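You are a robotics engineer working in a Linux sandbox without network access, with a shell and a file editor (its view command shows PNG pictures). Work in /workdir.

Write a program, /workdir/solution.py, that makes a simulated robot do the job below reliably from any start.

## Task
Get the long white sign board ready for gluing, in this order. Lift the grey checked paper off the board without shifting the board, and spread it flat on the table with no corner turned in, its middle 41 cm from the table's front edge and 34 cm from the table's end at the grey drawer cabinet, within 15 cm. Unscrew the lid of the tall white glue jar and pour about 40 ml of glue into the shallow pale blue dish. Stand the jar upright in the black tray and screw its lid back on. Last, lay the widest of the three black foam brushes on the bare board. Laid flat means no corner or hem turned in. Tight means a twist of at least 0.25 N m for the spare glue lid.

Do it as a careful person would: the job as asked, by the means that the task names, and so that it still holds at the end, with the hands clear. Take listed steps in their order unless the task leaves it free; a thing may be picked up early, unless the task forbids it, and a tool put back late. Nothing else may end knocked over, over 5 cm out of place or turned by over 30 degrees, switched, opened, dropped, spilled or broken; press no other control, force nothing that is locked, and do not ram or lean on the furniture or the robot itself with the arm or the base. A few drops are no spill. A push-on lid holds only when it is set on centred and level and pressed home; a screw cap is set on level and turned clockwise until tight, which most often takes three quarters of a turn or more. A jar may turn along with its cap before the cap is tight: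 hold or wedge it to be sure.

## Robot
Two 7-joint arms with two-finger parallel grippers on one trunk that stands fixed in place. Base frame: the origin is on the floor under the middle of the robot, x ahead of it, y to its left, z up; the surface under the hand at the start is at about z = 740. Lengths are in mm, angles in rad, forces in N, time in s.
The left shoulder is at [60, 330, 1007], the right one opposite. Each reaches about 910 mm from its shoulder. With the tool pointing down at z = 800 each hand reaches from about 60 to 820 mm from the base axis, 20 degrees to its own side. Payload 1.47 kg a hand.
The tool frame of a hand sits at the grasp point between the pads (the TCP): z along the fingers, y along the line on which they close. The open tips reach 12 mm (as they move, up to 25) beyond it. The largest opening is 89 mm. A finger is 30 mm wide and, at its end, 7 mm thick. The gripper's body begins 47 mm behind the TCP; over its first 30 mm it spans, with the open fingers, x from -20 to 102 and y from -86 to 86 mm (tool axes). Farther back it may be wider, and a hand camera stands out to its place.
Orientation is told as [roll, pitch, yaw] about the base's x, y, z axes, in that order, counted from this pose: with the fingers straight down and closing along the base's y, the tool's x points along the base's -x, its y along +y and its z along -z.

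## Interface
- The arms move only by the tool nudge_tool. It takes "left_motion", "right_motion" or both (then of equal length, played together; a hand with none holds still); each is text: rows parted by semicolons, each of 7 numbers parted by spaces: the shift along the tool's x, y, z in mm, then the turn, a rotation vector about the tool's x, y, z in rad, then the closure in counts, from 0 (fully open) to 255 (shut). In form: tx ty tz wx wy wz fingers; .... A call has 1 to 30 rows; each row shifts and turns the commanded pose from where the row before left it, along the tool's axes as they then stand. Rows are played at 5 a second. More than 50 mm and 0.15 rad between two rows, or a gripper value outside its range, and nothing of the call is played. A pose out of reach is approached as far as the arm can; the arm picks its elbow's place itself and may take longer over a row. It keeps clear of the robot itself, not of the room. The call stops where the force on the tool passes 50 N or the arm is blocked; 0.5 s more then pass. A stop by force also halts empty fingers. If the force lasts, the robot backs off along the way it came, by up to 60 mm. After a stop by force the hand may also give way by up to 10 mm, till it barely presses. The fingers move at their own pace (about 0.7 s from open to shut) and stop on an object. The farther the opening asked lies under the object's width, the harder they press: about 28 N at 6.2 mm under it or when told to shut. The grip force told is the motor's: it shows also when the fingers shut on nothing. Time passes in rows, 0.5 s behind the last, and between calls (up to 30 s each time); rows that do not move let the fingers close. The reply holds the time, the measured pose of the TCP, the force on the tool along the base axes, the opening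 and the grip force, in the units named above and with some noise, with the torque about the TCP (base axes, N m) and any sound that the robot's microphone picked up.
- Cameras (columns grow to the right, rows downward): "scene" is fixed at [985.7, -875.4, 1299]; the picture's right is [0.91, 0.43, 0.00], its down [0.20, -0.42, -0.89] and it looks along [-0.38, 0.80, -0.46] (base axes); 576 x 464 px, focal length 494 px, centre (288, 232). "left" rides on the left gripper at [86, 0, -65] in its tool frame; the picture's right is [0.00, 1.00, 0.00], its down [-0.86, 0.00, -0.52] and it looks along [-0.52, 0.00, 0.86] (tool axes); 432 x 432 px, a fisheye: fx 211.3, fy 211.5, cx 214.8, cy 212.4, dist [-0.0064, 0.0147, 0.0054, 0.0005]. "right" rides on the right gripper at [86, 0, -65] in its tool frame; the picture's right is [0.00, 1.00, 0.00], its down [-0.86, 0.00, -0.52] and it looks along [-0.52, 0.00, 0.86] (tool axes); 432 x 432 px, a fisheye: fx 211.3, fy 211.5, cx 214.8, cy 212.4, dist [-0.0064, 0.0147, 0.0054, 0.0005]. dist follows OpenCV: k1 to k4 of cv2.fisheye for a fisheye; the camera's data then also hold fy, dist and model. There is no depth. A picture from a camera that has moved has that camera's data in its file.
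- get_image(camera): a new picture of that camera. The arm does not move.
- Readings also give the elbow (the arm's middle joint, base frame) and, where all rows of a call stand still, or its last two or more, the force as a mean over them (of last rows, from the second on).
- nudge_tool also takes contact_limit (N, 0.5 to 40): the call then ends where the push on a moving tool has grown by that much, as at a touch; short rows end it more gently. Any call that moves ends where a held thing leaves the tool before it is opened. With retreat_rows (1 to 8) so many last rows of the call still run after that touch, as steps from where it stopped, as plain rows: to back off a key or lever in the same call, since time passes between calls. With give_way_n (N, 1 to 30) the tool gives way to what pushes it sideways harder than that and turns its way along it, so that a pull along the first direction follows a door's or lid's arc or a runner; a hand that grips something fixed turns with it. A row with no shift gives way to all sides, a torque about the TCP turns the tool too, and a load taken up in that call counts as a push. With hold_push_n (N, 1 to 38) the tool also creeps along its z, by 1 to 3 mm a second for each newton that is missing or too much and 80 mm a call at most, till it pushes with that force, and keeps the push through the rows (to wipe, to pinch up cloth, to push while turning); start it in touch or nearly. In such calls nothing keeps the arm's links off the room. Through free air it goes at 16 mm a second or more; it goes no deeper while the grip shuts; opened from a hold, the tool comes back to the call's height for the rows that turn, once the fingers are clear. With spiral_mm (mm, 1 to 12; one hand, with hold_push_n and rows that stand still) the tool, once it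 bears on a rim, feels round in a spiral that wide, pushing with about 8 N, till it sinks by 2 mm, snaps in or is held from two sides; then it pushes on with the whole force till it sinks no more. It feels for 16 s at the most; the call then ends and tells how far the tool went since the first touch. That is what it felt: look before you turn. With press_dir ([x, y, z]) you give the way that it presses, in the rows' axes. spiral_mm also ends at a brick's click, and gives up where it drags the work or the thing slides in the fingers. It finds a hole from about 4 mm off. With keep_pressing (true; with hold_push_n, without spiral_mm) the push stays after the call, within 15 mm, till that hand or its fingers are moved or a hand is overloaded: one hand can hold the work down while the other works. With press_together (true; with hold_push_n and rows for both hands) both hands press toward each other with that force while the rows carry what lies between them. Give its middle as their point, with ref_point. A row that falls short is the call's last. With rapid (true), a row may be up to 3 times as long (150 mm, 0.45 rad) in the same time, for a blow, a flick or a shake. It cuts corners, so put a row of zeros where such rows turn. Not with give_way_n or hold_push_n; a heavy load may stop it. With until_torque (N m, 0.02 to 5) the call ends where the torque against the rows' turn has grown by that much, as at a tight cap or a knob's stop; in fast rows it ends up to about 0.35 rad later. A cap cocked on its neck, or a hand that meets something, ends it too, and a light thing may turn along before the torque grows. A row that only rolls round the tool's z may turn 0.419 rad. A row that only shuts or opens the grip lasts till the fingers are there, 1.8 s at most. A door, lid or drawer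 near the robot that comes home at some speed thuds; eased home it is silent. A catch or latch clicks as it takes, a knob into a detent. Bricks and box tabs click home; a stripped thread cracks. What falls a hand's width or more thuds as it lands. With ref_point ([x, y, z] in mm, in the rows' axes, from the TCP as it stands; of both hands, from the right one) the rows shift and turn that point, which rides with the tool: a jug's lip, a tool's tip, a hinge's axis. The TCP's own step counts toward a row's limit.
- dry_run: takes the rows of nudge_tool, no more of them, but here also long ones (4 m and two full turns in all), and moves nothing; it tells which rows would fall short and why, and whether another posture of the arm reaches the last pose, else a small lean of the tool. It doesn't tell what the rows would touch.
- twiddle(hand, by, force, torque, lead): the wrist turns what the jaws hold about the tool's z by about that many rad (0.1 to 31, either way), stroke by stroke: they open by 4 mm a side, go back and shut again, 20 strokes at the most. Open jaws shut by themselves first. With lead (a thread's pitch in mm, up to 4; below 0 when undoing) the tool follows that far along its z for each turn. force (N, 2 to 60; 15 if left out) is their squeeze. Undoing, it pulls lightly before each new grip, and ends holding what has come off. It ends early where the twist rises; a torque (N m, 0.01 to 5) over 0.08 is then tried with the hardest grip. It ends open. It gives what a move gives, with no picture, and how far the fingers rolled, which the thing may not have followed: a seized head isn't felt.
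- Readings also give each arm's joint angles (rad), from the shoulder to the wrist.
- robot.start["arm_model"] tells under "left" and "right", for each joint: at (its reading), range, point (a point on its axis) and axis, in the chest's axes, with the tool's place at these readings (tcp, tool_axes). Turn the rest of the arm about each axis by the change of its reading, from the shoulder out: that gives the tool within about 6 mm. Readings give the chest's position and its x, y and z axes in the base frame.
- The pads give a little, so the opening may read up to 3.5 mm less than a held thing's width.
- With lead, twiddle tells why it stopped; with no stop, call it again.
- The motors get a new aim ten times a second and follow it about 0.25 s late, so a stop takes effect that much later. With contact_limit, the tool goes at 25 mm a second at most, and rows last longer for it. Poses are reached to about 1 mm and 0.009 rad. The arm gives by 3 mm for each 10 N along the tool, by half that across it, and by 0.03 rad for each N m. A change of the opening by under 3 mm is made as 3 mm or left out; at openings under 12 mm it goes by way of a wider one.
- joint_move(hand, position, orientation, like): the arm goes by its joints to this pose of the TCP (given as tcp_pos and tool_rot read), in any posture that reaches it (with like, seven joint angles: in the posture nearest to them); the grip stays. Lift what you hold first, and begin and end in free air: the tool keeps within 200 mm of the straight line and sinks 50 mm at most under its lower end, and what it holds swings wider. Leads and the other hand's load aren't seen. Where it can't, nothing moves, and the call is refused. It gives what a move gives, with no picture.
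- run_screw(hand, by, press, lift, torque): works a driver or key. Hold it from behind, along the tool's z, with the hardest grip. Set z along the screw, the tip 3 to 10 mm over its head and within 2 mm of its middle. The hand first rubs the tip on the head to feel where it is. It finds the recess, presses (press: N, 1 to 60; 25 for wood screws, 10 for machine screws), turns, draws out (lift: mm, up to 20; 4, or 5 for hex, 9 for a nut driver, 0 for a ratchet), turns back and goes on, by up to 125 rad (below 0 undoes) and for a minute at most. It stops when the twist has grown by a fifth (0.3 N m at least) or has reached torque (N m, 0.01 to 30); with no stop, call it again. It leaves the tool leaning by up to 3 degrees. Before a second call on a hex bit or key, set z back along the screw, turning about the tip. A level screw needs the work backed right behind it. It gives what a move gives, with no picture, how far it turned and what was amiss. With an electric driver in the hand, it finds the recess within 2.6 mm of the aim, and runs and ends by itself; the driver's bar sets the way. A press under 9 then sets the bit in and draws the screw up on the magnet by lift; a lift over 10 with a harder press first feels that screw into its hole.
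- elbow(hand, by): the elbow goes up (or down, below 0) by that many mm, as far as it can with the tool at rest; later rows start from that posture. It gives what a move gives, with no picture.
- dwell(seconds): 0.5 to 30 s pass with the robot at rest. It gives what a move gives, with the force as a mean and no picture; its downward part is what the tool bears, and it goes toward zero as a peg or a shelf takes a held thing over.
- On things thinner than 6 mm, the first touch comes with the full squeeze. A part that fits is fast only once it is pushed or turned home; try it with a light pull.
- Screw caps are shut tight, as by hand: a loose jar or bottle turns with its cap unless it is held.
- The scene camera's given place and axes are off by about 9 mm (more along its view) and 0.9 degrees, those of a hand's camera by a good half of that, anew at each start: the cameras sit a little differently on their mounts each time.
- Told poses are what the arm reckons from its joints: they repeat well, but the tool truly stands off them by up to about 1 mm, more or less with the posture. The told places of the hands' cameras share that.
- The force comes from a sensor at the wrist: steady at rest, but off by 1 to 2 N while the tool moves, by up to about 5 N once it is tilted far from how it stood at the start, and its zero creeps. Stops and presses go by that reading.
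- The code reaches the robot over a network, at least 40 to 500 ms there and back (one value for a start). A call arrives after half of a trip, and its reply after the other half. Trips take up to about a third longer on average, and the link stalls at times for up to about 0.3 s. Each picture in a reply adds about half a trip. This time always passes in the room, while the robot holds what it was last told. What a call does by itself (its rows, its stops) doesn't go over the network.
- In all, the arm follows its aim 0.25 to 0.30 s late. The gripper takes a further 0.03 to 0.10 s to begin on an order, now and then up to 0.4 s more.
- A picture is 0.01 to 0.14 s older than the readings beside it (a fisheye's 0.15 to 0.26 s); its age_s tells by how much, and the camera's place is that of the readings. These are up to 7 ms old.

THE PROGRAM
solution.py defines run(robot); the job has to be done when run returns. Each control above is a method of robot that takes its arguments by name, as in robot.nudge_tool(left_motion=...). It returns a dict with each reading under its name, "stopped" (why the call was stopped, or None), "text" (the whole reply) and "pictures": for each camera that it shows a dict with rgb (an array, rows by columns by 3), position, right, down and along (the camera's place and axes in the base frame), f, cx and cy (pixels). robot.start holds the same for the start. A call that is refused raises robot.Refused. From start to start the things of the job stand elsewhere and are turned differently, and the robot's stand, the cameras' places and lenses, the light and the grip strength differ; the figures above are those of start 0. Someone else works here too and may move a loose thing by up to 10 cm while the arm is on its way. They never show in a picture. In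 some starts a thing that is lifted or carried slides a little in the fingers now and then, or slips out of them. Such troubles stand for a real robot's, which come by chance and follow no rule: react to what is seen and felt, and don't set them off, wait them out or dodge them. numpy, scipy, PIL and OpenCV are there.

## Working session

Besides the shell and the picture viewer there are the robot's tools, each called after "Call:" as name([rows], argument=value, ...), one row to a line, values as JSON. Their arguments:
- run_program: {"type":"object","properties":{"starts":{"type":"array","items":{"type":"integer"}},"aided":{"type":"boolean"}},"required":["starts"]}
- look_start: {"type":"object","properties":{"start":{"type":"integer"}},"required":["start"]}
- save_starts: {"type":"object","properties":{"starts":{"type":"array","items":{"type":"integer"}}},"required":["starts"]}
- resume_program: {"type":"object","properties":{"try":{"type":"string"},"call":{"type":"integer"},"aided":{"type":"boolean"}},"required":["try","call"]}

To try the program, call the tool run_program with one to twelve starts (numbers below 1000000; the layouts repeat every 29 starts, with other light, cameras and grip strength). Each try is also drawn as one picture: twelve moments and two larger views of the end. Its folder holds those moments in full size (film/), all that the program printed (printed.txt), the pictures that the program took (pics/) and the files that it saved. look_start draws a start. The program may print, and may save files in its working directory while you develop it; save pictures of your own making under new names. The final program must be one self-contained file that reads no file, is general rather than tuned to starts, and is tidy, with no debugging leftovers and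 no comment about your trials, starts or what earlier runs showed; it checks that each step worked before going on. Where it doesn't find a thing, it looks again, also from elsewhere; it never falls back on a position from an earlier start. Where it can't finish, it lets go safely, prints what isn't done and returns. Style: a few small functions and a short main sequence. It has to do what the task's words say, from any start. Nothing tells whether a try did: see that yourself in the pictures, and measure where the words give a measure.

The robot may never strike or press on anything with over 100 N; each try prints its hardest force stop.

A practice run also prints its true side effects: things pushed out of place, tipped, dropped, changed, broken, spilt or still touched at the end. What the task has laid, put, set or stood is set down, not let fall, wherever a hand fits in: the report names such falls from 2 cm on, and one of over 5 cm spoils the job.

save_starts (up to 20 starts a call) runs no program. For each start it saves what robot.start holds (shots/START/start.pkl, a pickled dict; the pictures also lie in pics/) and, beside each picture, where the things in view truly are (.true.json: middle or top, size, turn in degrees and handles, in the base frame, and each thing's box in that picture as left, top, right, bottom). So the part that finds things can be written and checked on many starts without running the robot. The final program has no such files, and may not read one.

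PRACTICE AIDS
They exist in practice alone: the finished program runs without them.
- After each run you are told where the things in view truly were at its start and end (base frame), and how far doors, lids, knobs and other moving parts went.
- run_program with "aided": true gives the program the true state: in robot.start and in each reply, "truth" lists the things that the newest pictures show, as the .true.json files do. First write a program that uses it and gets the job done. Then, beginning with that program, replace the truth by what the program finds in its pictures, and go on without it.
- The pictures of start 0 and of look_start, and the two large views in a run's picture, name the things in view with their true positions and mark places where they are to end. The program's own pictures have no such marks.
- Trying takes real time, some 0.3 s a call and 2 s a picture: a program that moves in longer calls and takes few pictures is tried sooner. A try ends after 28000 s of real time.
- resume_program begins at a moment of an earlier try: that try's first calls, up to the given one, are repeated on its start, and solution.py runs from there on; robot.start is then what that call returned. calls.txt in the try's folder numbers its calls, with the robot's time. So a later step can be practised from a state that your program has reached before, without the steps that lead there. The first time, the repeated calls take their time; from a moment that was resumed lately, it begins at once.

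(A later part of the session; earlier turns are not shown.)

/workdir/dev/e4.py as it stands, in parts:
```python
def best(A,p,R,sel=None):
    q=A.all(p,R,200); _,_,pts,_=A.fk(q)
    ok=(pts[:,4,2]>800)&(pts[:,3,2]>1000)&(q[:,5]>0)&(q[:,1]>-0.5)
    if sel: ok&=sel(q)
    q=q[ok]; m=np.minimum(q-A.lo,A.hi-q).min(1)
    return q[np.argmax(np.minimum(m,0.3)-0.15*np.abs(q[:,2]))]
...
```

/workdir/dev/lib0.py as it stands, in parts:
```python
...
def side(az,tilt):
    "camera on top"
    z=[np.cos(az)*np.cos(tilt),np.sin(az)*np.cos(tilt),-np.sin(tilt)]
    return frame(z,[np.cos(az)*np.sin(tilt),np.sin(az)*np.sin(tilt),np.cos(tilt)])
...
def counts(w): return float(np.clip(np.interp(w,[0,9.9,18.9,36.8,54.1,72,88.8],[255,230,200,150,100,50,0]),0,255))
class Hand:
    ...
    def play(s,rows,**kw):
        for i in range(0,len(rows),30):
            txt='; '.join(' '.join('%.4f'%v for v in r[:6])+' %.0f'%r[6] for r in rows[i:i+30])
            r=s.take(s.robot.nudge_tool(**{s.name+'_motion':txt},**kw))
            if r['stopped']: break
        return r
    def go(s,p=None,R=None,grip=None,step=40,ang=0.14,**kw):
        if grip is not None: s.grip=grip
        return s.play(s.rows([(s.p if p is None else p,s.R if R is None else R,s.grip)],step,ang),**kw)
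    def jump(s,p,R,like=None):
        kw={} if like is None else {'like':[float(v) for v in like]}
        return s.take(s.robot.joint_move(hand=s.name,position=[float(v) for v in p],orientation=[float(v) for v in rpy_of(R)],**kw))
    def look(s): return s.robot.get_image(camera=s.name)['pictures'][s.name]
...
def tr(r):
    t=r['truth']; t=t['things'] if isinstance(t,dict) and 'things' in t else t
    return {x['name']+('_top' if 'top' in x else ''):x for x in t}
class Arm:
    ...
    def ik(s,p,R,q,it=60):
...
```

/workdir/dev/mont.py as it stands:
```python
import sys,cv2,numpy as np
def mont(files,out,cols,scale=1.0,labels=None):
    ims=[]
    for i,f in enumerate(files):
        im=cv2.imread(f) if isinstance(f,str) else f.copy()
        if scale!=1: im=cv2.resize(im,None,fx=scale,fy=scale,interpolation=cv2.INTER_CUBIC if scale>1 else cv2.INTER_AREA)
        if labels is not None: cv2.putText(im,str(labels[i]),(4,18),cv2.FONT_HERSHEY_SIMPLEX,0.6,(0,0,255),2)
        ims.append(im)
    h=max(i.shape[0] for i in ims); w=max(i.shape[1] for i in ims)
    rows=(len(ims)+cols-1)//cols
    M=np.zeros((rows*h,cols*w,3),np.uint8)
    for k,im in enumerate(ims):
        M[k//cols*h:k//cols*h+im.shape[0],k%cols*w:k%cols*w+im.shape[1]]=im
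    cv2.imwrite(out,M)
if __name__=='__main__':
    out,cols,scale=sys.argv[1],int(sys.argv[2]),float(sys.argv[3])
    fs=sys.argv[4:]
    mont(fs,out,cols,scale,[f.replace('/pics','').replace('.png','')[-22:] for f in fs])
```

Call:
run_program(starts=[0,2,4,8], aided=true)

```text
start 0: the program ran to its end; ended at 47 s after 26 calls; force stops 0; side effects: none; picture: runs/015_start0/film.png
truly, at the start (base frame, mm): long gingham paper middle [736.0, -119.0, 745.0], its own corners [[588.0, -60.0, 745.0], [605.0, -209.0, 745.0], [884.0, -177.0, 745.0], [867.0, -28.0, 745.0]], 100% lying open; left of the table top [635.0, 170.0, 740.0], turned -90.0 degrees; spare glue jar middle [439.0, -299.0, 788.0], turned 153.0 degrees; glue dish middle [480.0, -60.0, 757.0], turned -90.0 degrees; black drip tray top [342.0, -46.0, 743.0], turned -18.0 degrees; wide foam brush middle [422.0, -481.0, 746.0], turned 18.0 degrees; long sign board middle [822.0, -104.0, 742.0], turned -80.0 degrees; spare glue lid middle [439.0, -299.0, 832.0], turned 153.0 degrees; black drip tray middle [342.0, -48.0, 748.0], turned -18.0 degrees; wide foam brush head middle [497.0, -457.0, 747.0]; house-shaped wooden box middle [643.0, -439.0, 758.0], turned -130.0 degrees; red house plaque middle [639.0, -443.0, 749.0], turned -130.0 degrees; black candle holder middle [737.0, -430.0, 799.0], turned -90.0 degrees; masking tape roll middle [818.0, -412.0, 849.0], turned -55.0 degrees; blue rag middle [589.0, 416.0, 743.0], its own corners [[507.0, 486.0, 743.0], [519.0, 339.0, 743.0], [665.0, 347.0, 746.0], [654.0, 494.0, 743.0]], 100% lying open
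truly, at the end (base frame, mm): long gingham paper middle [735.0, -119.0, 745.0], its own corners [[588.0, -61.0, 745.0], [605.0, -210.0, 745.0], [883.0, -177.0, 745.0], [866.0, -28.0, 745.0]], 100% lying open; left of the table top [635.0, 170.0, 740.0], turned -90.0 degrees; spare glue jar middle [439.0, -299.0, 788.0], turned 153.0 degrees; glue dish middle [480.0, -60.0, 757.0], turned -90.0 degrees; black drip tray top [342.0, -46.0, 743.0], turned -18.0 degrees; wide foam brush middle [422.0, -481.0, 746.0], turned 18.0 degrees; long sign board middle [822.0, -104.0, 742.0], turned -80.0 degrees; blue rag middle [589.0, 416.0, 743.0], its own corners [[507.0, 486.0, 743.0], [519.0, 339.0, 743.0], [665.0, 347.0, 746.0], [654.0, 494.0, 743.0]], 100% lying open; black drip tray middle [342.0, -48.0, 748.0], turned -18.0 degrees; narrow foam brush middle [863.0, 221.0, 746.0], turned -4.0 degrees; pine shelf block middle [762.0, 425.0, 749.0], turned -94.0 degrees; medium foam brush middle [868.0, 270.0, 746.0], turned 2.0 degrees; narrow foam brush head middle [938.0, 216.0, 747.0]; medium foam brush head middle [942.0, 273.0, 747.0]
W 24
touch open 1.0 top 745.0 [[589.0, -60.0, 745.0], [606.0, -209.0, 745.0], [884.0, -177.0, 745.0], [867.0, -28.0, 745.0]] board [822.0, -104.0, 742.0] -80.0 w 24.4 z 771.5 F [0.  0.  0.7]
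pinch open 1.0 top 745.0 [[588.0, -60.0, 745.0], [606.0, -209.0, 745.0], [884.0, -177.0, 745.0], [866.0, -28.0, 745.0]] board [822.0, -104.0, 742.0] -80.0 w 0.0 z 770.6 F [ 0.06 -0.02  3.75]
lift open 1.0 top 745.0 [[588.0, -61.0, 745.0], [605.0, -210.0, 745.0], [883.0, -177.0, 745.0], [866.0, -28.0, 745.0]] board [822.0, -104.0, 742.0] -80.0 w 0.0 z 857.9 F [-0.1 -0.1 -0.1]
down open 1.0 top 745.0 [[588.0, -61.0, 745.0], [605.0, -210.0, 745.0], [883.0, -177.0, 745.0], [866.0, -28.0, 745.0]] board [822.0, -104.0, 742.0] -80.0 w 0.0 z 764.8 F [ 0.2 -0.2  0.2]
spread open 1.0 top 745.0 [[588.0, -61.0, 745.0], [605.0, -210.0, 745.0], [883.0, -177.0, 745.0], [866.0, -28.0, 745.0]] board [822.0, -104.0, 742.0] -80.0 w 32.4 z 765.2 F [-0.5   0.06  3.86]
off open 1.0 top 745.0 [[588.0, -61.0, 745.0], [605.0, -210.0, 745.0], [883.0, -177.0, 745.0], [866.0, -28.0, 745.0]] board [822.0, -104.0, 742.0] -80.0 w 32.4 z 832.8 F [-0.5  0.3  0. ]
press open 1.0 top 745.0 [[588.0, -61.0, 745.0], [605.0, -210.0, 745.0], [883.0, -177.0, 745.0], [866.0, -28.0, 745.0]] board [822.0, -104.0, 742.0] -80.0 w 0.0 z 764.8 F [-0.1 -0.5  1.1]
off open 1.0 top 745.0 [[588.0, -61.0, 745.0], [605.0, -210.0, 745.0], [883.0, -177.0, 745.0], [866.0, -28.0, 745.0]] board [822.0, -104.0, 742.0] -80.0 w 0.0 z 834.2 F [ 0.  -0.2 -0.2]

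start 2: the program ran to its end; ended at 38 s after 26 calls; force stops 0; side effects: none; picture: runs/015_start2/film.png
truly, at the start (base frame, mm): long gingham paper middle [761.0, -10.0, 745.0], its own corners [[670.0, 120.0, 745.0], [602.0, -15.0, 745.0], [853.0, -140.0, 745.0], [920.0, -6.0, 745.0]], 100% lying open; left of the table top [635.0, 270.0, 740.0], turned -90.0 degrees; spare glue jar middle [410.0, -292.0, 788.0], turned -97.0 degrees; glue dish middle [480.0, 40.0, 757.0], turned -90.0 degrees; black drip tray top [286.0, 20.0, 743.0], turned 3.0 degrees; wide foam brush middle [446.0, -445.0, 746.0], turned 100.0 degrees; long sign board middle [841.0, -45.0, 742.0], turned -113.0 degrees; spare glue lid middle [410.0, -292.0, 832.0], turned -97.0 degrees; wide foam brush head middle [432.0, -368.0, 747.0]; black drip tray middle [286.0, 18.0, 748.0], turned 3.0 degrees; house-shaped wooden box middle [643.0, -339.0, 758.0], turned -130.0 degrees; red house plaque middle [639.0, -343.0, 749.0], turned -130.0 degrees
truly, at the end (base frame, mm): long gingham paper middle [767.0, 2.0, 745.0], its own corners [[676.0, 132.0, 745.0], [609.0, -2.0, 745.0], [858.0, -128.0, 745.0], [926.0, 5.0, 745.0]], 100% lying open; left of the table top [635.0, 270.0, 740.0], turned -90.0 degrees; spare glue jar middle [410.0, -292.0, 788.0], turned -97.0 degrees; glue dish middle [480.0, 40.0, 757.0], turned -90.0 degrees; black drip tray top [286.0, 20.0, 743.0], turned 3.0 degrees; wide foam brush middle [446.0, -445.0, 746.0], turned 100.0 degrees; long sign board middle [841.0, -45.0, 742.0], turned -113.0 degrees; blue rag middle [589.0, 516.0, 743.0], its own corners [[507.0, 586.0, 743.0], [519.0, 439.0, 743.0], [665.0, 447.0, 746.0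], [655.0, 594.0, 743.0]], 100% lying open; black drip tray middle [286.0, 18.0, 748.0], turned 3.0 degrees; narrow foam brush middle [863.0, 321.0, 746.0], turned -4.0 degrees; medium foam brush middle [868.0, 370.0, 746.0], turned 2.0 degrees; pine shelf block middle [762.0, 525.0, 749.0], turned -94.0 degrees; narrow foam brush head middle [938.0, 316.0, 747.0]; medium foam brush head middle [942.0, 373.0, 747.0]
W 32
touch open 1.0 top 745.0 [[670.0, 120.0, 745.0], [603.0, -14.0, 745.0], [853.0, -140.0, 745.0], [920.0, -6.0, 745.0]] board [841.0, -45.0, 742.0] -113.0 w 32.0 z 771.0 F [0.2 0.1 0.7]
pinch open 1.0 top 745.0 [[677.0, 132.0, 745.0], [609.0, -1.0, 745.0], [858.0, -129.0, 745.0], [926.0, 5.0, 745.0]] board [841.0, -45.0, 742.0] -113.0 w 0.0 z 770.3 F [-0.29 -0.38  3.73]
lift open 1.0 top 745.0 [[676.0, 132.0, 745.0], [609.0, -2.0, 745.0], [858.0, -128.0, 745.0], [926.0, 5.0, 745.0]] board [841.0, -45.0, 742.0] -113.0 w 0.0 z 857.1 F [-0.1  0.1 -0.1]
down open 1.0 top 745.0 [[676.0, 132.0, 745.0], [609.0, -2.0, 745.0], [858.0, -128.0, 745.0], [926.0, 5.0, 745.0]] board [841.0, -45.0, 742.0] -113.0 w 0.0 z 826.4 F [ 0.   0.1 -0.2]
spread open 1.0 top 745.0 [[676.0, 132.0, 745.0], [609.0, -2.0, 745.0], [858.0, -128.0, 745.0], [926.0, 5.0, 745.0]] board [841.0, -45.0, 742.0] -113.0 w 39.9 z 769.9 F [ 0.09  0.29 -0.03]
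off open 1.0 top 745.0 [[676.0, 132.0, 745.0], [609.0, -2.0, 745.0], [858.0, -128.0, 745.0], [926.0, 5.0, 745.0]] board [841.0, -45.0, 742.0] -113.0 w 39.9 z 839.0 F [0.1 0.1 0. ]
press open 1.0 top 745.0 [[676.0, 132.0, 745.0], [609.0, -2.0, 745.0], [858.0, -128.0, 745.0], [926.0, 5.0, 745.0]] board [841.0, -45.0, 742.0] -113.0 w 0.0 z 824.0 F [ 0.1  0.  -0.1]
off open 1.0 top 745.0 [[676.0, 132.0, 745.0], [609.0, -2.0, 745.0], [858.0, -128.0, 745.0], [926.0, 5.0, 745.0]] board [841.0, -45.0, 742.0] -113.0 w 0.0 z 844.1 F [ 0.   0.5 -0.1]

start 4: the program ran to its end; ended at 41 s after 26 calls; force stops 0; side effects: none; picture: runs/015_start4/film.png
truly, at the start (base frame, mm): long gingham paper middle [759.0, -92.0, 745.0], its own corners [[679.0, 46.0, 745.0], [601.0, -82.0, 745.0], [840.0, -229.0, 745.0], [918.0, -101.0, 745.0]], 100% lying open; left of the table top [635.0, 170.0, 740.0], turned -90.0 degrees; spare glue jar middle [464.0, -221.0, 788.0], turned -168.0 degrees; glue dish middle [480.0, -60.0, 757.0], turned -90.0 degrees; black drip tray top [314.0, -247.0, 743.0], turned 169.0 degrees; wide foam brush middle [434.0, -456.0, 746.0], turned 107.0 degrees; long sign board middle [836.0, -133.0, 742.0], turned -118.0 degrees; spare glue lid middle [464.0, -221.0, 832.0], turned -168.0 degrees; wide foam brush head middle [411.0, -380.0, 747.0]; black drip tray middle [314.0, -246.0, 748.0], turned 169.0 degrees; house-shaped wooden box middle [643.0, -439.0, 758.0], turned -130.0 degrees; red house plaque middle [639.0, -443.0, 749.0], turned -130.0 degrees; black candle holder middle [737.0, -430.0, 799.0], turned -90.0 degrees
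truly, at the end (base frame, mm): long gingham paper middle [634.0, 174.0, 743.0], its own corners [[494.0, 241.0, 760.0], [496.0, 102.0, 756.0], [774.0, 101.0, 740.0], [772.0, 251.0, 740.0]], 100% lying open; left of the table top [635.0, 170.0, 740.0], turned -90.0 degrees; spare glue jar middle [464.0, -221.0, 788.0], turned -168.0 degrees; glue dish middle [480.0, -60.0, 757.0], turned -90.0 degrees; black drip tray top [314.0, -247.0, 743.0], turned 169.0 degrees; wide foam brush middle [434.0, -456.0, 746.0], turned 107.0 degrees; long sign board middle [836.0, -133.0, 742.0], turned -118.0 degrees; blue rag middle [589.0, 416.0, 743.0], its own corners [[507.0, 486.0, 743.0], [519.0, 339.0, 743.0], [665.0, 347.0, 746.0], [654.0, 494.0, 743.0]], 100% lying open; narrow foam brush middle [863.0, 221.0, 746.0], turned -4.0 degrees; pine shelf block middle [762.0, 425.0, 749.0], turned -94.0 degrees; medium foam brush middle [868.0, 270.0, 746.0], turned 2.0 degrees; spare glue lid middle [464.0, -221.0, 832.0], turned -168.0 degrees; narrow foam brush head middle [938.0, 216.0, 747.0]
W 40
touch open 1.0 top 745.0 [[679.0, 46.0, 745.0], [601.0, -83.0, 745.0], [841.0, -228.0, 745.0], [919.0, -100.0, 745.0]] board [836.0, -133.0, 742.0] -118.0 w 39.6 z 770.2 F [-0.2  0.4  1.2]
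pinch open 0.91 top 774.0 [[664.0, 26.0, 769.0], [614.0, -62.0, 760.0], [846.0, -213.0, 745.0], [916.0, -81.0, 744.0]] board [836.0, -133.0, 742.0] -118.0 w 1.5 z 772.1 F [-0.12  0.28  3.98]
lift open 0.84 top 855.0 [[662.0, 21.0, 800.0], [618.0, -54.0, 796.0], [835.0, -220.0, 809.0], [908.0, -91.0, 789.0]] board [836.0, -133.0, 742.0] -118.0 w 1.5 z 858.8 F [0.1 0.4 0.2]
down open 0.9 top 770.0 [[492.0, 216.0, 769.0], [496.0, 115.0, 748.0], [774.0, 121.0, 740.0], [758.0, 270.0, 740.0]] board [836.0, -133.0, 742.0] -118.0 w 1.5 z 767.4 F [-0.2  0.2  1.8]
spread open 0.97 top 778.0 [[490.0, 239.0, 742.0], [497.0, 100.0, 740.0], [765.0, 98.0, 748.0], [767.0, 248.0, 740.0]] board [836.0, -133.0, 742.0] -118.0 w 47.2 z 764.2 F [-0.53  0.27  3.32]
off open 0.98 top 761.0 [[489.0, 237.0, 756.0], [494.0, 105.0, 747.0], [773.0, 110.0, 740.0], [766.0, 260.0, 740.0]] board [836.0, -133.0, 742.0] -118.0 w 47.2 z 832.6 F [-0.5  0.2  0.5]
press open 1.0 top 779.0 [[498.0, 235.0, 779.0], [494.0, 109.0, 769.0], [771.0, 100.0, 740.0], [772.0, 250.0, 740.0]] board [836.0, -133.0, 742.0] -118.0 w 0.0 z 765.5 F [-0.4  0.7  1.9]
off open 1.0 top 760.0 [[494.0, 241.0, 760.0], [496.0, 102.0, 756.0], [774.0, 101.0, 740.0], [772.0, 251.0, 740.0]] board [836.0, -133.0, 742.0] -118.0 w 0.0 z 834.5 F [0.1 0.3 0.4]

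start 8: the program ran to its end; ended at 41 s after 26 calls; force stops 0; side effects: none; picture: runs/015_start8/film.png
truly, at the start (base frame, mm): long gingham paper middle [790.0, -242.0, 745.0], its own corners [[637.0, -199.0, 745.0], [670.0, -345.0, 745.0], [943.0, -284.0, 745.0], [910.0, -138.0, 745.0]], 100% lying open; left of the table top [635.0, 120.0, 740.0], turned -90.0 degrees; spare glue jar middle [286.0, -401.0, 788.0], turned 132.0 degrees; glue dish middle [480.0, -110.0, 757.0], turned -90.0 degrees; black drip tray top [368.0, -261.0, 743.0], turned 172.0 degrees; wide foam brush middle [372.0, -425.0, 746.0], turned -106.0 degrees; long sign board middle [874.0, -218.0, 742.0], turned -74.0 degrees; spare glue lid middle [286.0, -401.0, 832.0], turned 132.0 degrees; wide foam brush head middle [351.0, -501.0, 747.0]; house-shaped wooden box middle [643.0, -489.0, 758.0], turned -130.0 degrees; red house plaque middle [639.0, -493.0, 749.0], turned -130.0 degrees; black drip tray middle [368.0, -260.0, 748.0], turned 172.0 degrees; black candle holder middle [737.0, -480.0, 799.0], turned -90.0 degrees; masking tape roll middle [818.0, -462.0, 849.0], turned -55.0 degrees; round foam dauber head middle [802.0, -472.0, 804.0]; short foam dauber head middle [817.0, -442.0, 793.0]
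truly, at the end (base frame, mm): long gingham paper middle [631.0, 132.0, 745.0], its own corners [[492.0, 203.0, 748.0], [489.0, 68.0, 746.0], [769.0, 55.0, 740.0], [772.0, 205.0, 740.0]], 100% lying open; left of the table top [635.0, 120.0, 740.0], turned -90.0 degrees; spare glue jar middle [286.0, -401.0, 788.0], turned 132.0 degrees; glue dish middle [480.0, -110.0, 757.0], turned -90.0 degrees; black drip tray top [368.0, -261.0, 743.0], turned 172.0 degrees; wide foam brush middle [372.0, -425.0, 746.0], turned -106.0 degrees; long sign board middle [874.0, -218.0, 742.0], turned -74.0 degrees; blue rag middle [589.0, 366.0, 743.0], its own corners [[507.0, 436.0, 743.0], [519.0, 289.0, 743.0], [665.0, 297.0, 746.0], [654.0, 444.0, 743.0]], 100% lying open; narrow foam brush middle [863.0, 171.0, 746.0], turned -4.0 degrees; pine shelf block middle [762.0, 375.0, 749.0], turned -94.0 degrees; medium foam brush middle [868.0, 220.0, 746.0], turned 2.0 degrees; black drip tray middle [368.0, -260.0, 748.0], turned 172.0 degrees; narrow foam brush head middle [938.0, 166.0, 747.0]; medium foam brush head middle [942.0, 223.0, 747.0]
W 50
touch open 1.0 top 745.0 [[637.0, -199.0, 745.0], [670.0, -345.0, 745.0], [943.0, -284.0, 745.0], [910.0, -138.0, 745.0]] board [874.0, -218.0, 742.0] -74.0 w 50.0 z 768.8 F [ 0.2 -0.2  0.2]
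pinch open 0.89 top 776.0 [[642.0, -224.0, 768.0], [665.0, -319.0, 771.0], [936.0, -283.0, 744.0], [902.0, -138.0, 745.0]] board [874.0, -218.0, 742.0] -74.0 w 1.6 z 770.6 F [ 0.   -0.35  4.24]
lift open 0.83 top 858.0 [[644.0, -232.0, 796.0], [663.0, -313.0, 796.0], [933.0, -290.0, 815.0], [902.0, -145.0, 800.0]] board [874.0, -218.0, 742.0] -74.0 w 1.6 z 858.1 F [ 0.2 -0.3 -0.3]
down open 0.9 top 771.0 [[493.0, 170.0, 762.0], [495.0, 71.0, 764.0], [768.0, 47.0, 740.0], [766.0, 197.0, 740.0]] board [874.0, -218.0, 742.0] -74.0 w 1.6 z 766.3 F [ 0.3 -0.4  1.1]
spread open 0.99 top 758.0 [[493.0, 201.0, 740.0], [490.0, 67.0, 740.0], [769.0, 53.0, 740.0], [773.0, 203.0, 740.0]] board [874.0, -218.0, 742.0] -74.0 w 58.4 z 762.1 F [ 0.02 -0.43  2.97]
off open 0.99 top 759.0 [[492.0, 201.0, 747.0], [490.0, 67.0, 746.0], [769.0, 53.0, 740.0], [772.0, 203.0, 740.0]] board [874.0, -218.0, 742.0] -74.0 w 58.0 z 829.4 F [ 0.2 -0.2 -0.5]
press open 1.0 top 758.0 [[493.0, 204.0, 756.0], [490.0, 67.0, 742.0], [769.0, 55.0, 740.0], [772.0, 205.0, 740.0]] board [874.0, -218.0, 742.0] -74.0 w 0.0 z 765.8 F [ 0.1 -0.2  1.2]
off open 1.0 top 758.0 [[492.0, 203.0, 748.0], [489.0, 68.0, 746.0], [769.0, 55.0, 740.0], [772.0, 205.0, 740.0]] board [874.0, -218.0, 742.0] -74.0 w 0.0 z 834.3 F [ 0.2 -0.1 -0.5]
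```

```bash
cd /workdir; ls runs/015_start8/pics/*.png; python3 dev/mont.py v/a.png 3 0.9 runs/015_start8/pics/*right.png runs/015_start4/pics/*right.png
```

```text
runs/015_start8/pics/000_left.png
runs/015_start8/pics/000_right.png
runs/015_start8/pics/000_scene.png
runs/015_start8/pics/006_scene.png
runs/015_start8/pics/008_scene.png
runs/015_start8/pics/010_scene.png
runs/015_start8/pics/011_right.png
runs/015_start8/pics/016_scene.png
runs/015_start8/pics/018_scene.png
runs/015_start8/pics/020_scene.png
runs/015_start8/pics/021_right.png
runs/015_start8/pics/026_scene.png
runs/015_start8/pics/028_scene.png
runs/015_start8/pics/029_right.png
```

View /workdir/v/a.png

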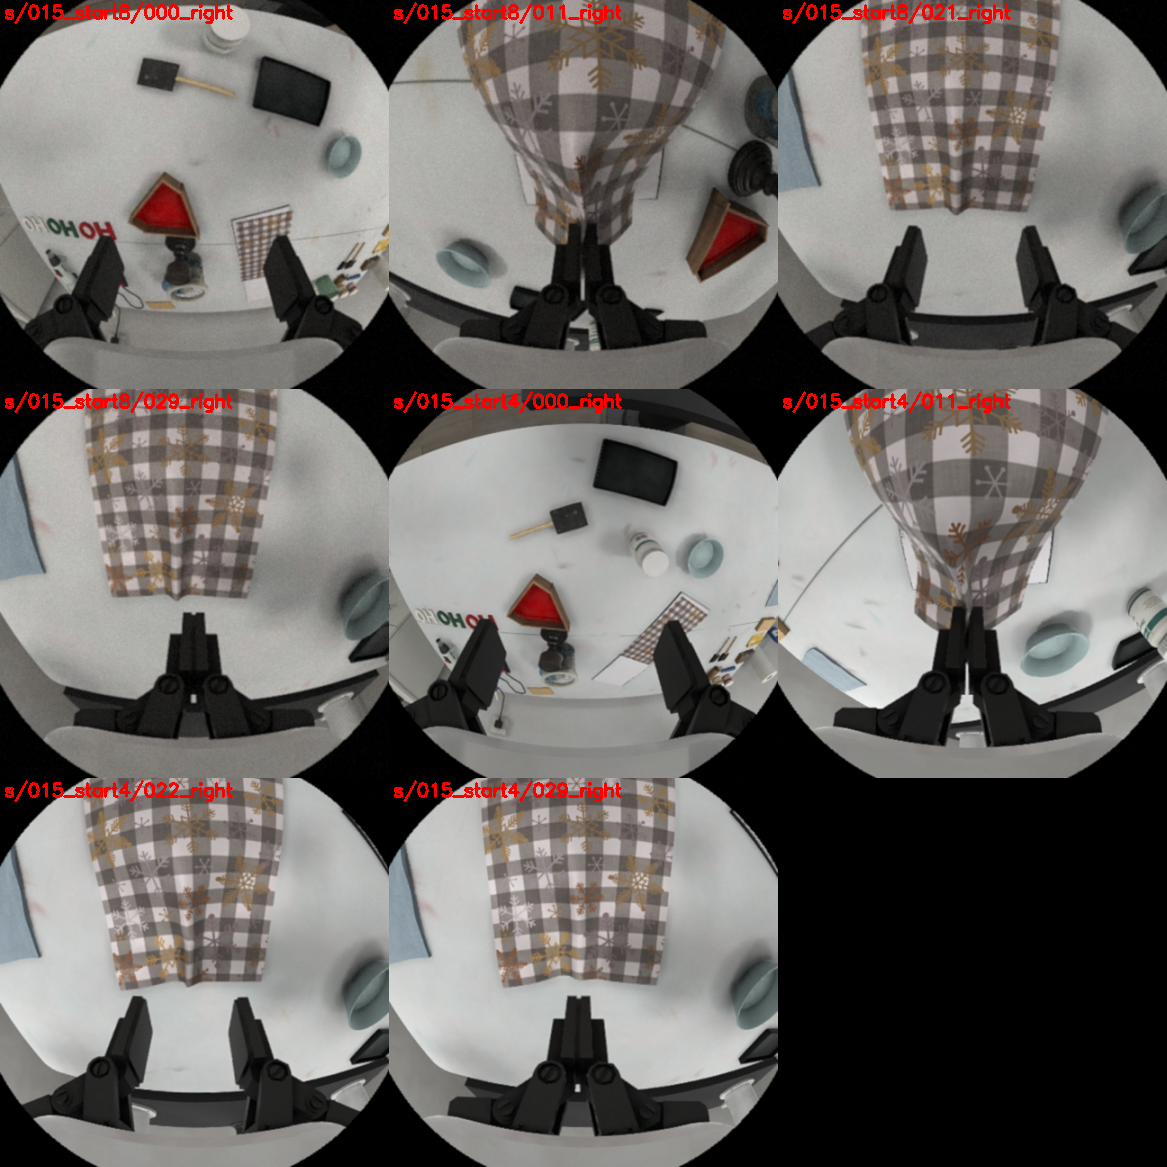

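```bash
cd /workdir; cat > dev/e10.py <<'E'
def paper(H,tag):
    r=H.robot.get_image(camera='scene'); T=tr(r); p=T.get('long gingham paper',{}); b=T.get('long sign board',{})
    print(tag,'open',p.get('lies_open'),'top',p.get('top_z'),np.array(p.get('own_corners',[[0]*3]),int).tolist(),'board',b.get('centre',[0,0])[:2],b.get('yaw'),'w',H.width,'z',H.p[2])
def run(robot):
    Hs={n:Hand(robot,n) for n in('left','right')}; T=tr(robot.start); W=52
    P=T['long gingham paper']; C=np.array(P['own_corners'])[:,:2]; c=C.mean(0); best=None
    for i in range(4):
        m=(C[i]+C[i-1])/2; u=c-m; half=np.linalg.norm(u); u/=half; az=np.arctan2(u[1],u[0])
        for n in Hs:
            A=Arm(robot.start,n)
            for lean in np.arange(0,0.9,0.1):
                R=side(az,np.pi/2-lean); tip=np.array([-15*min(1,lean/0.1),0,24]); p=np.array([*(m+22*u),745])-R@tip
                q,ok=A.ik(p+[*(15*u),0],R,[0,0.3,0,1.5,0,1.2,0],60)
                if ok[0]:
                    cost=lean+(half<100)
                    if best is None or cost<best[0]: best=(cost,n,lean,az,p,R,tip,half)
                    break
    _,n,lean,az,p,R,tip,half=best; print(n,lean,az,p,half); H=Hs[n]; A=Arm(robot.start,n)
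    O=Hs['left' if n=='right' else 'right']; O.go([350,500 if n=='right' else -550,1050])
    up=np.array([0,0,1.]); q,ok=A.ik(p+60*up,R,[0,0.3,0,1.5,0,1.2,0],100); H.jump(p+60*up,R,q[0])
    H.go(p+12*up,R,grip=counts(W),step=25); H.go(p-10*up,R,contact_limit=3,step=5); print(H.p-p)
    pd=[float(v) for v in R.T@-up]
    H.play([[0,0,0,0,0,0,counts(W)]]*3+[[0,0,0,0,0,0,k] for k in np.linspace(counts(W),255,8)]+[[0,0,0,0,0,0,255]]*3,hold_push_n=4,press_dir=pd); H.grip=255; paper(H,'pinch')
    H.go(H.p+[0,0,90],R,step=10); paper(H,'lift'); H.look()
    G=np.array(T['left of the table_top']['top']); az=0.4 if n=='right' else 0.; R=side(az,np.pi/2-lean); u=np.array([np.cos(az),np.sin(az),0]); g=G-u*(half-22)-R@tip
    H.go([*g[:2],H.p[2]],R,step=20,ang=0.07); H.go(g+14*up,R,step=10); H.go(g-10*up,R,contact_limit=2,step=5); paper(H,'down')
    H.play([[0,0,0,0,0,0,255]]*3+[[0,0,0,0,0,0,k] for k in np.linspace(255,counts(75),14)]+[[0,0,0,0,0,0,counts(75)]]*3,hold_push_n=7,press_dir=pd); H.grip=counts(75); paper(H,'spread')
    H.go(H.p+[0,0,70],R,step=10); paper(H,'off'); H.look()
    H.go(grip=counts(14)); g=g-8*u; H.go(g+25*up,R); H.go(g-10*up,R,contact_limit=3,step=5)
    H.play([[0,0,0,0,0,0,counts(14)]]*8,hold_push_n=20,press_dir=pd); paper(H,'press')
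    H.go(H.p+[0,0,70],R,step=10); paper(H,'off'); H.look()
E
cd dev; cat lib0.py e10.py > ../solution.py
```

```text
(no output)
```

Call:
run_program(starts=[3,16,10], aided=true)

```text
start 3: the program ran to its end; ended at 51 s after 26 calls; force stops 0; side effects: none; picture: runs/016_start3/film.png
truly, at the start (base frame, mm): long gingham paper middle [1015.0, -273.0, 745.0], its own corners [[1162.0, -334.0, 745.0], [1148.0, -185.0, 745.0], [869.0, -211.0, 745.0], [883.0, -360.0, 745.0]], 100% lying open; left of the table top [635.0, 70.0, 740.0], turned -90.0 degrees; spare glue jar middle [309.0, -142.0, 788.0], turned -96.0 degrees; glue dish middle [480.0, -160.0, 757.0], turned -90.0 degrees; black drip tray top [310.0, -270.0, 743.0], turned 0.0 degrees; wide foam brush middle [395.0, -385.0, 746.0], turned -71.0 degrees; long sign board middle [929.0, -285.0, 742.0], turned 99.0 degrees; wide foam brush head middle [421.0, -460.0, 747.0]; spare glue lid middle [309.0, -142.0, 832.0], turned -96.0 degrees; house-shaped wooden box middle [643.0, -539.0, 758.0], turned -130.0 degrees; red house plaque middle [639.0, -543.0, 749.0], turned -130.0 degrees; black drip tray middle [310.0, -272.0, 748.0], turned 0.0 degrees; black candle holder middle [737.0, -530.0, 799.0], turned -90.0 degrees; blue rag middle [589.0, 316.0, 743.0], its own corners [[507.0, 386.0, 743.0], [519.0, 239.0, 743.0], [665.0, 247.0, 746.0], [654.0, 394.0, 743.0]], 100% lying open; masking tape roll middle [818.0, -512.0, 849.0], turned -55.0 degrees; round foam dauber head middle [802.0, -522.0, 804.0]
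truly, at the end (base frame, mm): long gingham paper middle [631.0, 64.0, 743.0], its own corners [[790.0, 60.0, 740.0], [722.0, 194.0, 740.0], [475.0, 64.0, 752.0], [539.0, -61.0, 755.0]], 100% lying open; left of the table top [635.0, 70.0, 740.0], turned -90.0 degrees; spare glue jar middle [309.0, -142.0, 788.0], turned -96.0 degrees; glue dish middle [480.0, -160.0, 757.0], turned -90.0 degrees; black drip tray top [310.0, -270.0, 743.0], turned 0.0 degrees; wide foam brush middle [395.0, -385.0, 746.0], turned -71.0 degrees; long sign board middle [929.0, -285.0, 742.0], turned 99.0 degrees; spare glue lid middle [309.0, -142.0, 832.0], turned -96.0 degrees; blue rag middle [589.0, 316.0, 743.0], its own corners [[507.0, 386.0, 743.0], [519.0, 239.0, 743.0], [665.0, 247.0, 746.0], [654.0, 394.0, 743.0]], 100% lying open; black drip tray middle [310.0, -272.0, 748.0], turned 0.0 degrees; narrow foam brush middle [863.0, 121.0, 746.0], turned -4.0 degrees; medium foam brush middle [868.0, 170.0, 746.0], turned 2.0 degrees; pine shelf block middle [762.0, 325.0, 749.0], turned -94.0 degrees; narrow foam brush head middle [938.0, 116.0, 747.0]
right 0.7000000000000001 0.09292159578369695 [ 893.93370519 -283.82875866  773.0194778 ] 140.10442534052947
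[0.16629481 0.12875866 0.1805222 ]
pinch open 0.92 top 775.0 [[1162, -314, 745], [1135, -167, 744], [865, -238, 746], [886, -339, 762]] board [929.0, -285.0] 99.0 w 1.6 z 775.1
lift open 0.85 top 856.0 [[1157, -303, 793], [1126, -157, 807], [868, -239, 809], [888, -323, 788]] board [929.0, -285.0] 99.0 w 1.6 z 859.3
down open 0.92 top 770.0 [[785, 77, 740], [714, 209, 740], [479, 57, 741], [530, -33, 755]] board [929.0, -285.0] 99.0 w 1.6 z 770.1
spread open 1.0 top 759.0 [[787, 63, 740], [718, 196, 740], [473, 68, 743], [538, -61, 752]] board [929.0, -285.0] 99.0 w 76.0 z 761.9
off open 1.0 top 754.0 [[790, 59, 740], [722, 193, 740], [476, 63, 752], [540, -62, 754]] board [929.0, -285.0] 99.0 w 74.9 z 828.3
press open 0.97 top 788.0 [[779, 80, 740], [695, 204, 743], [479, 69, 746], [543, -56, 766]] board [929.0, -285.0] 99.0 w 14.4 z 769.6
off open 1.0 top 755.0 [[790, 60, 740], [722, 194, 740], [475, 64, 752], [539, -61, 755]] board [929.0, -285.0] 99.0 w 14.0 z 825.8

start 16: the program ran to its end; ended at 52 s after 26 calls; force stops 0; side effects: none; picture: runs/016_start16/film.png
truly, at the start (base frame, mm): long gingham paper middle [853.0, 40.0, 745.0], its own corners [[937.0, 175.0, 745.0], [787.0, 185.0, 745.0], [769.0, -95.0, 745.0], [919.0, -104.0, 745.0]], 100% lying open; left of the table top [635.0, 170.0, 740.0], turned -90.0 degrees; spare glue jar middle [289.0, -322.0, 788.0], turned -108.0 degrees; glue dish middle [480.0, -60.0, 757.0], turned -90.0 degrees; black drip tray top [286.0, -149.0, 743.0], turned 102.0 degrees; wide foam brush middle [465.0, -290.0, 746.0], turned -163.0 degrees; long sign board middle [852.0, -47.0, 742.0], turned 180.0 degrees; spare glue lid middle [289.0, -322.0, 832.0], turned -108.0 degrees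; black drip tray middle [287.0, -149.0, 748.0], turned 102.0 degrees; wide foam brush head middle [390.0, -313.0, 747.0]; house-shaped wooden box middle [643.0, -439.0, 758.0], turned -130.0 degrees; red house plaque middle [639.0, -443.0, 749.0], turned -130.0 degrees
truly, at the end (base frame, mm): long gingham paper middle [631.0, 183.0, 743.0], its own corners [[714.0, 316.0, 740.0], [564.0, 322.0, 740.0], [546.0, 53.0, 741.0], [695.0, 40.0, 740.0]], 100% lying open; left of the table top [635.0, 170.0, 740.0], turned -90.0 degrees; spare glue jar middle [289.0, -322.0, 788.0], turned -108.0 degrees; glue dish middle [480.0, -60.0, 757.0], turned -90.0 degrees; black drip tray top [286.0, -149.0, 743.0], turned 102.0 degrees; wide foam brush middle [465.0, -290.0, 746.0], turned -163.0 degrees; long sign board middle [852.0, -47.0, 742.0], turned 180.0 degrees; blue rag middle [589.0, 416.0, 743.0], its own corners [[507.0, 486.0, 743.0], [519.0, 339.0, 743.0], [665.0, 347.0, 746.0], [654.0, 494.0, 743.0]], 100% lying open; narrow foam brush middle [863.0, 222.0, 746.0], turned -4.0 degrees; spare glue lid middle [289.0, -322.0, 832.0], turned -108.0 degrees; medium foam brush middle [867.0, 270.0, 746.0], turned 2.0 degrees; pine shelf block middle [762.0, 425.0, 749.0], turned -94.0 degrees; narrow foam brush head middle [937.0, 216.0, 747.0]; wide foam brush head middle [390.0, -313.0, 747.0]; medium foam brush head middle [942.0, 273.0, 747.0]; yellow squeegee middle [865.0, 445.0, 746.0], turned -174.0 degrees
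truly, parts that move: brayer roller turns from 0 (shut) to 360 (open) degrees: -0.3 at the start, -0.3 to -0.3 on the way, -0.3 at the end
left 0.5 -0.06324885753307322 [801.61022128  43.50468599 773.25336456] 75.15026613392664
[-0.01022128 -0.30468599 -0.25336456]
pinch open 0.88 top 775.0 [[930, 156, 745], [781, 156, 753], [752, -62, 749], [897, -100, 745]] board [852.0, -47.0] 180.0 w 1.5 z 775.0
lift open 0.58 top 859.0 [[932, 111, 745], [783, 121, 748], [764, -30, 750], [911, -57, 747]] board [852.0, -47.0] 180.0 w 1.5 z 860.5
down open 0.88 top 770.0 [[707, 287, 740], [558, 282, 743], [535, 65, 740], [680, 29, 740]] board [852.0, -47.0] 180.0 w 1.5 z 770.1
spread open 1.0 top 762.0 [[713, 310, 740], [564, 317, 740], [554, 41, 740], [703, 36, 742]] board [852.0, -47.0] 180.0 w 75.1 z 762.2
off open 1.0 top 756.0 [[709, 318, 740], [559, 319, 740], [549, 51, 741], [699, 41, 740]] board [852.0, -47.0] 180.0 w 74.5 z 829.0
press open 1.0 top 769.0 [[716, 315, 745], [566, 322, 743], [554, 47, 740], [703, 40, 750]] board [852.0, -47.0] 180.0 w 14.5 z 769.6
off open 1.0 top 757.0 [[714, 316, 740], [564, 322, 740], [546, 53, 741], [695, 40, 740]] board [852.0, -47.0] 180.0 w 13.6 z 827.6

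start 10: the program ran to its end; ended at 48 s after 26 calls; force stops 0; side effects: none; picture: runs/016_start10/film.png
truly, at the start (base frame, mm): long gingham paper middle [761.0, -142.0, 745.0], its own corners [[632.0, -49.0, 745.0], [612.0, -198.0, 745.0], [890.0, -235.0, 745.0], [910.0, -86.0, 745.0]], 100% lying open; left of the table top [635.0, 170.0, 740.0], turned -90.0 degrees; spare glue jar middle [447.0, -239.0, 788.0], turned 57.0 degrees; glue dish middle [480.0, -60.0, 757.0], turned -90.0 degrees; black drip tray top [307.0, -20.0, 743.0], turned -180.0 degrees; wide foam brush middle [299.0, -450.0, 746.0], turned -52.0 degrees; long sign board middle [848.0, -149.0, 742.0], turned -94.0 degrees; spare glue lid middle [447.0, -239.0, 832.0], turned 57.0 degrees; wide foam brush head middle [347.0, -512.0, 747.0]; house-shaped wooden box middle [643.0, -439.0, 758.0], turned -130.0 degrees; red house plaque middle [639.0, -443.0, 749.0], turned -130.0 degrees; black drip tray middle [307.0, -19.0, 748.0], turned -180.0 degrees; black candle holder middle [737.0, -430.0, 799.0], turned -90.0 degrees; masking tape roll middle [818.0, -412.0, 849.0], turned -55.0 degrees
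truly, at the end (base frame, mm): long gingham paper middle [628.0, 180.0, 744.0], its own corners [[476.0, 187.0, 764.0], [529.0, 63.0, 763.0], [786.0, 167.0, 740.0], [725.0, 304.0, 740.0]], 100% lying open; left of the table top [635.0, 170.0, 740.0], turned -90.0 degrees; spare glue jar middle [447.0, -239.0, 788.0], turned 57.0 degrees; glue dish middle [480.0, -60.0, 757.0], turned -90.0 degrees; black drip tray top [307.0, -20.0, 743.0], turned -180.0 degrees; wide foam brush middle [299.0, -450.0, 746.0], turned -52.0 degrees; long sign board middle [848.0, -149.0, 742.0], turned -94.0 degrees; black drip tray middle [307.0, -19.0, 748.0], turned -180.0 degrees; blue rag middle [589.0, 416.0, 743.0], its own corners [[507.0, 486.0, 743.0], [519.0, 339.0, 743.0], [665.0, 347.0, 746.0], [654.0, 494.0, 743.0]], 100% lying open; narrow foam brush middle [863.0, 221.0, 746.0], turned -4.0 degrees; spare glue lid middle [447.0, -239.0, 832.0], turned 57.0 degrees; medium foam brush middle [868.0, 270.0, 746.0], turned 2.0 degrees; pine shelf block middle [762.0, 425.0, 749.0], turned -94.0 degrees; narrow foam brush head middle [938.0, 216.0, 747.0]
right 0.0 -0.13231590553383393 [ 643.80769832 -126.40246345  769.        ] 140.22571090923375
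[ 0.09230168 -0.09753655 -0.8       ]
pinch open 0.85 top 780.0 [[629, -76, 755], [617, -165, 766], [875, -246, 740], [904, -100, 745]] board [848.0, -149.0] -94.0 w 4.5 z 772.1
lift open 0.72 top 863.0 [[627, -97, 793], [620, -158, 799], [885, -214, 800], [894, -68, 806]] board [848.0, -149.0] -94.0 w 1.5 z 858.8
down open 0.84 top 777.0 [[490, 152, 766], [524, 76, 749], [781, 175, 740], [711, 307, 740]] board [848.0, -149.0] -94.0 w 1.5 z 768.9
spread open 1.0 top 761.0 [[475, 184, 743], [533, 54, 743], [788, 160, 741], [730, 298, 740]] board [848.0, -149.0] -94.0 w 75.5 z 756.6
off open 1.0 top 759.0 [[475, 184, 759], [528, 62, 757], [785, 167, 740], [724, 304, 740]] board [848.0, -149.0] -94.0 w 74.5 z 822.1
press open 0.97 top 783.0 [[480, 188, 769], [530, 64, 758], [781, 177, 740], [711, 310, 744]] board [848.0, -149.0] -94.0 w 14.0 z 765.6
off open 1.0 top 764.0 [[476, 187, 764], [529, 63, 763], [786, 167, 740], [725, 304, 740]] board [848.0, -149.0] -94.0 w 13.5 z 820.6
```

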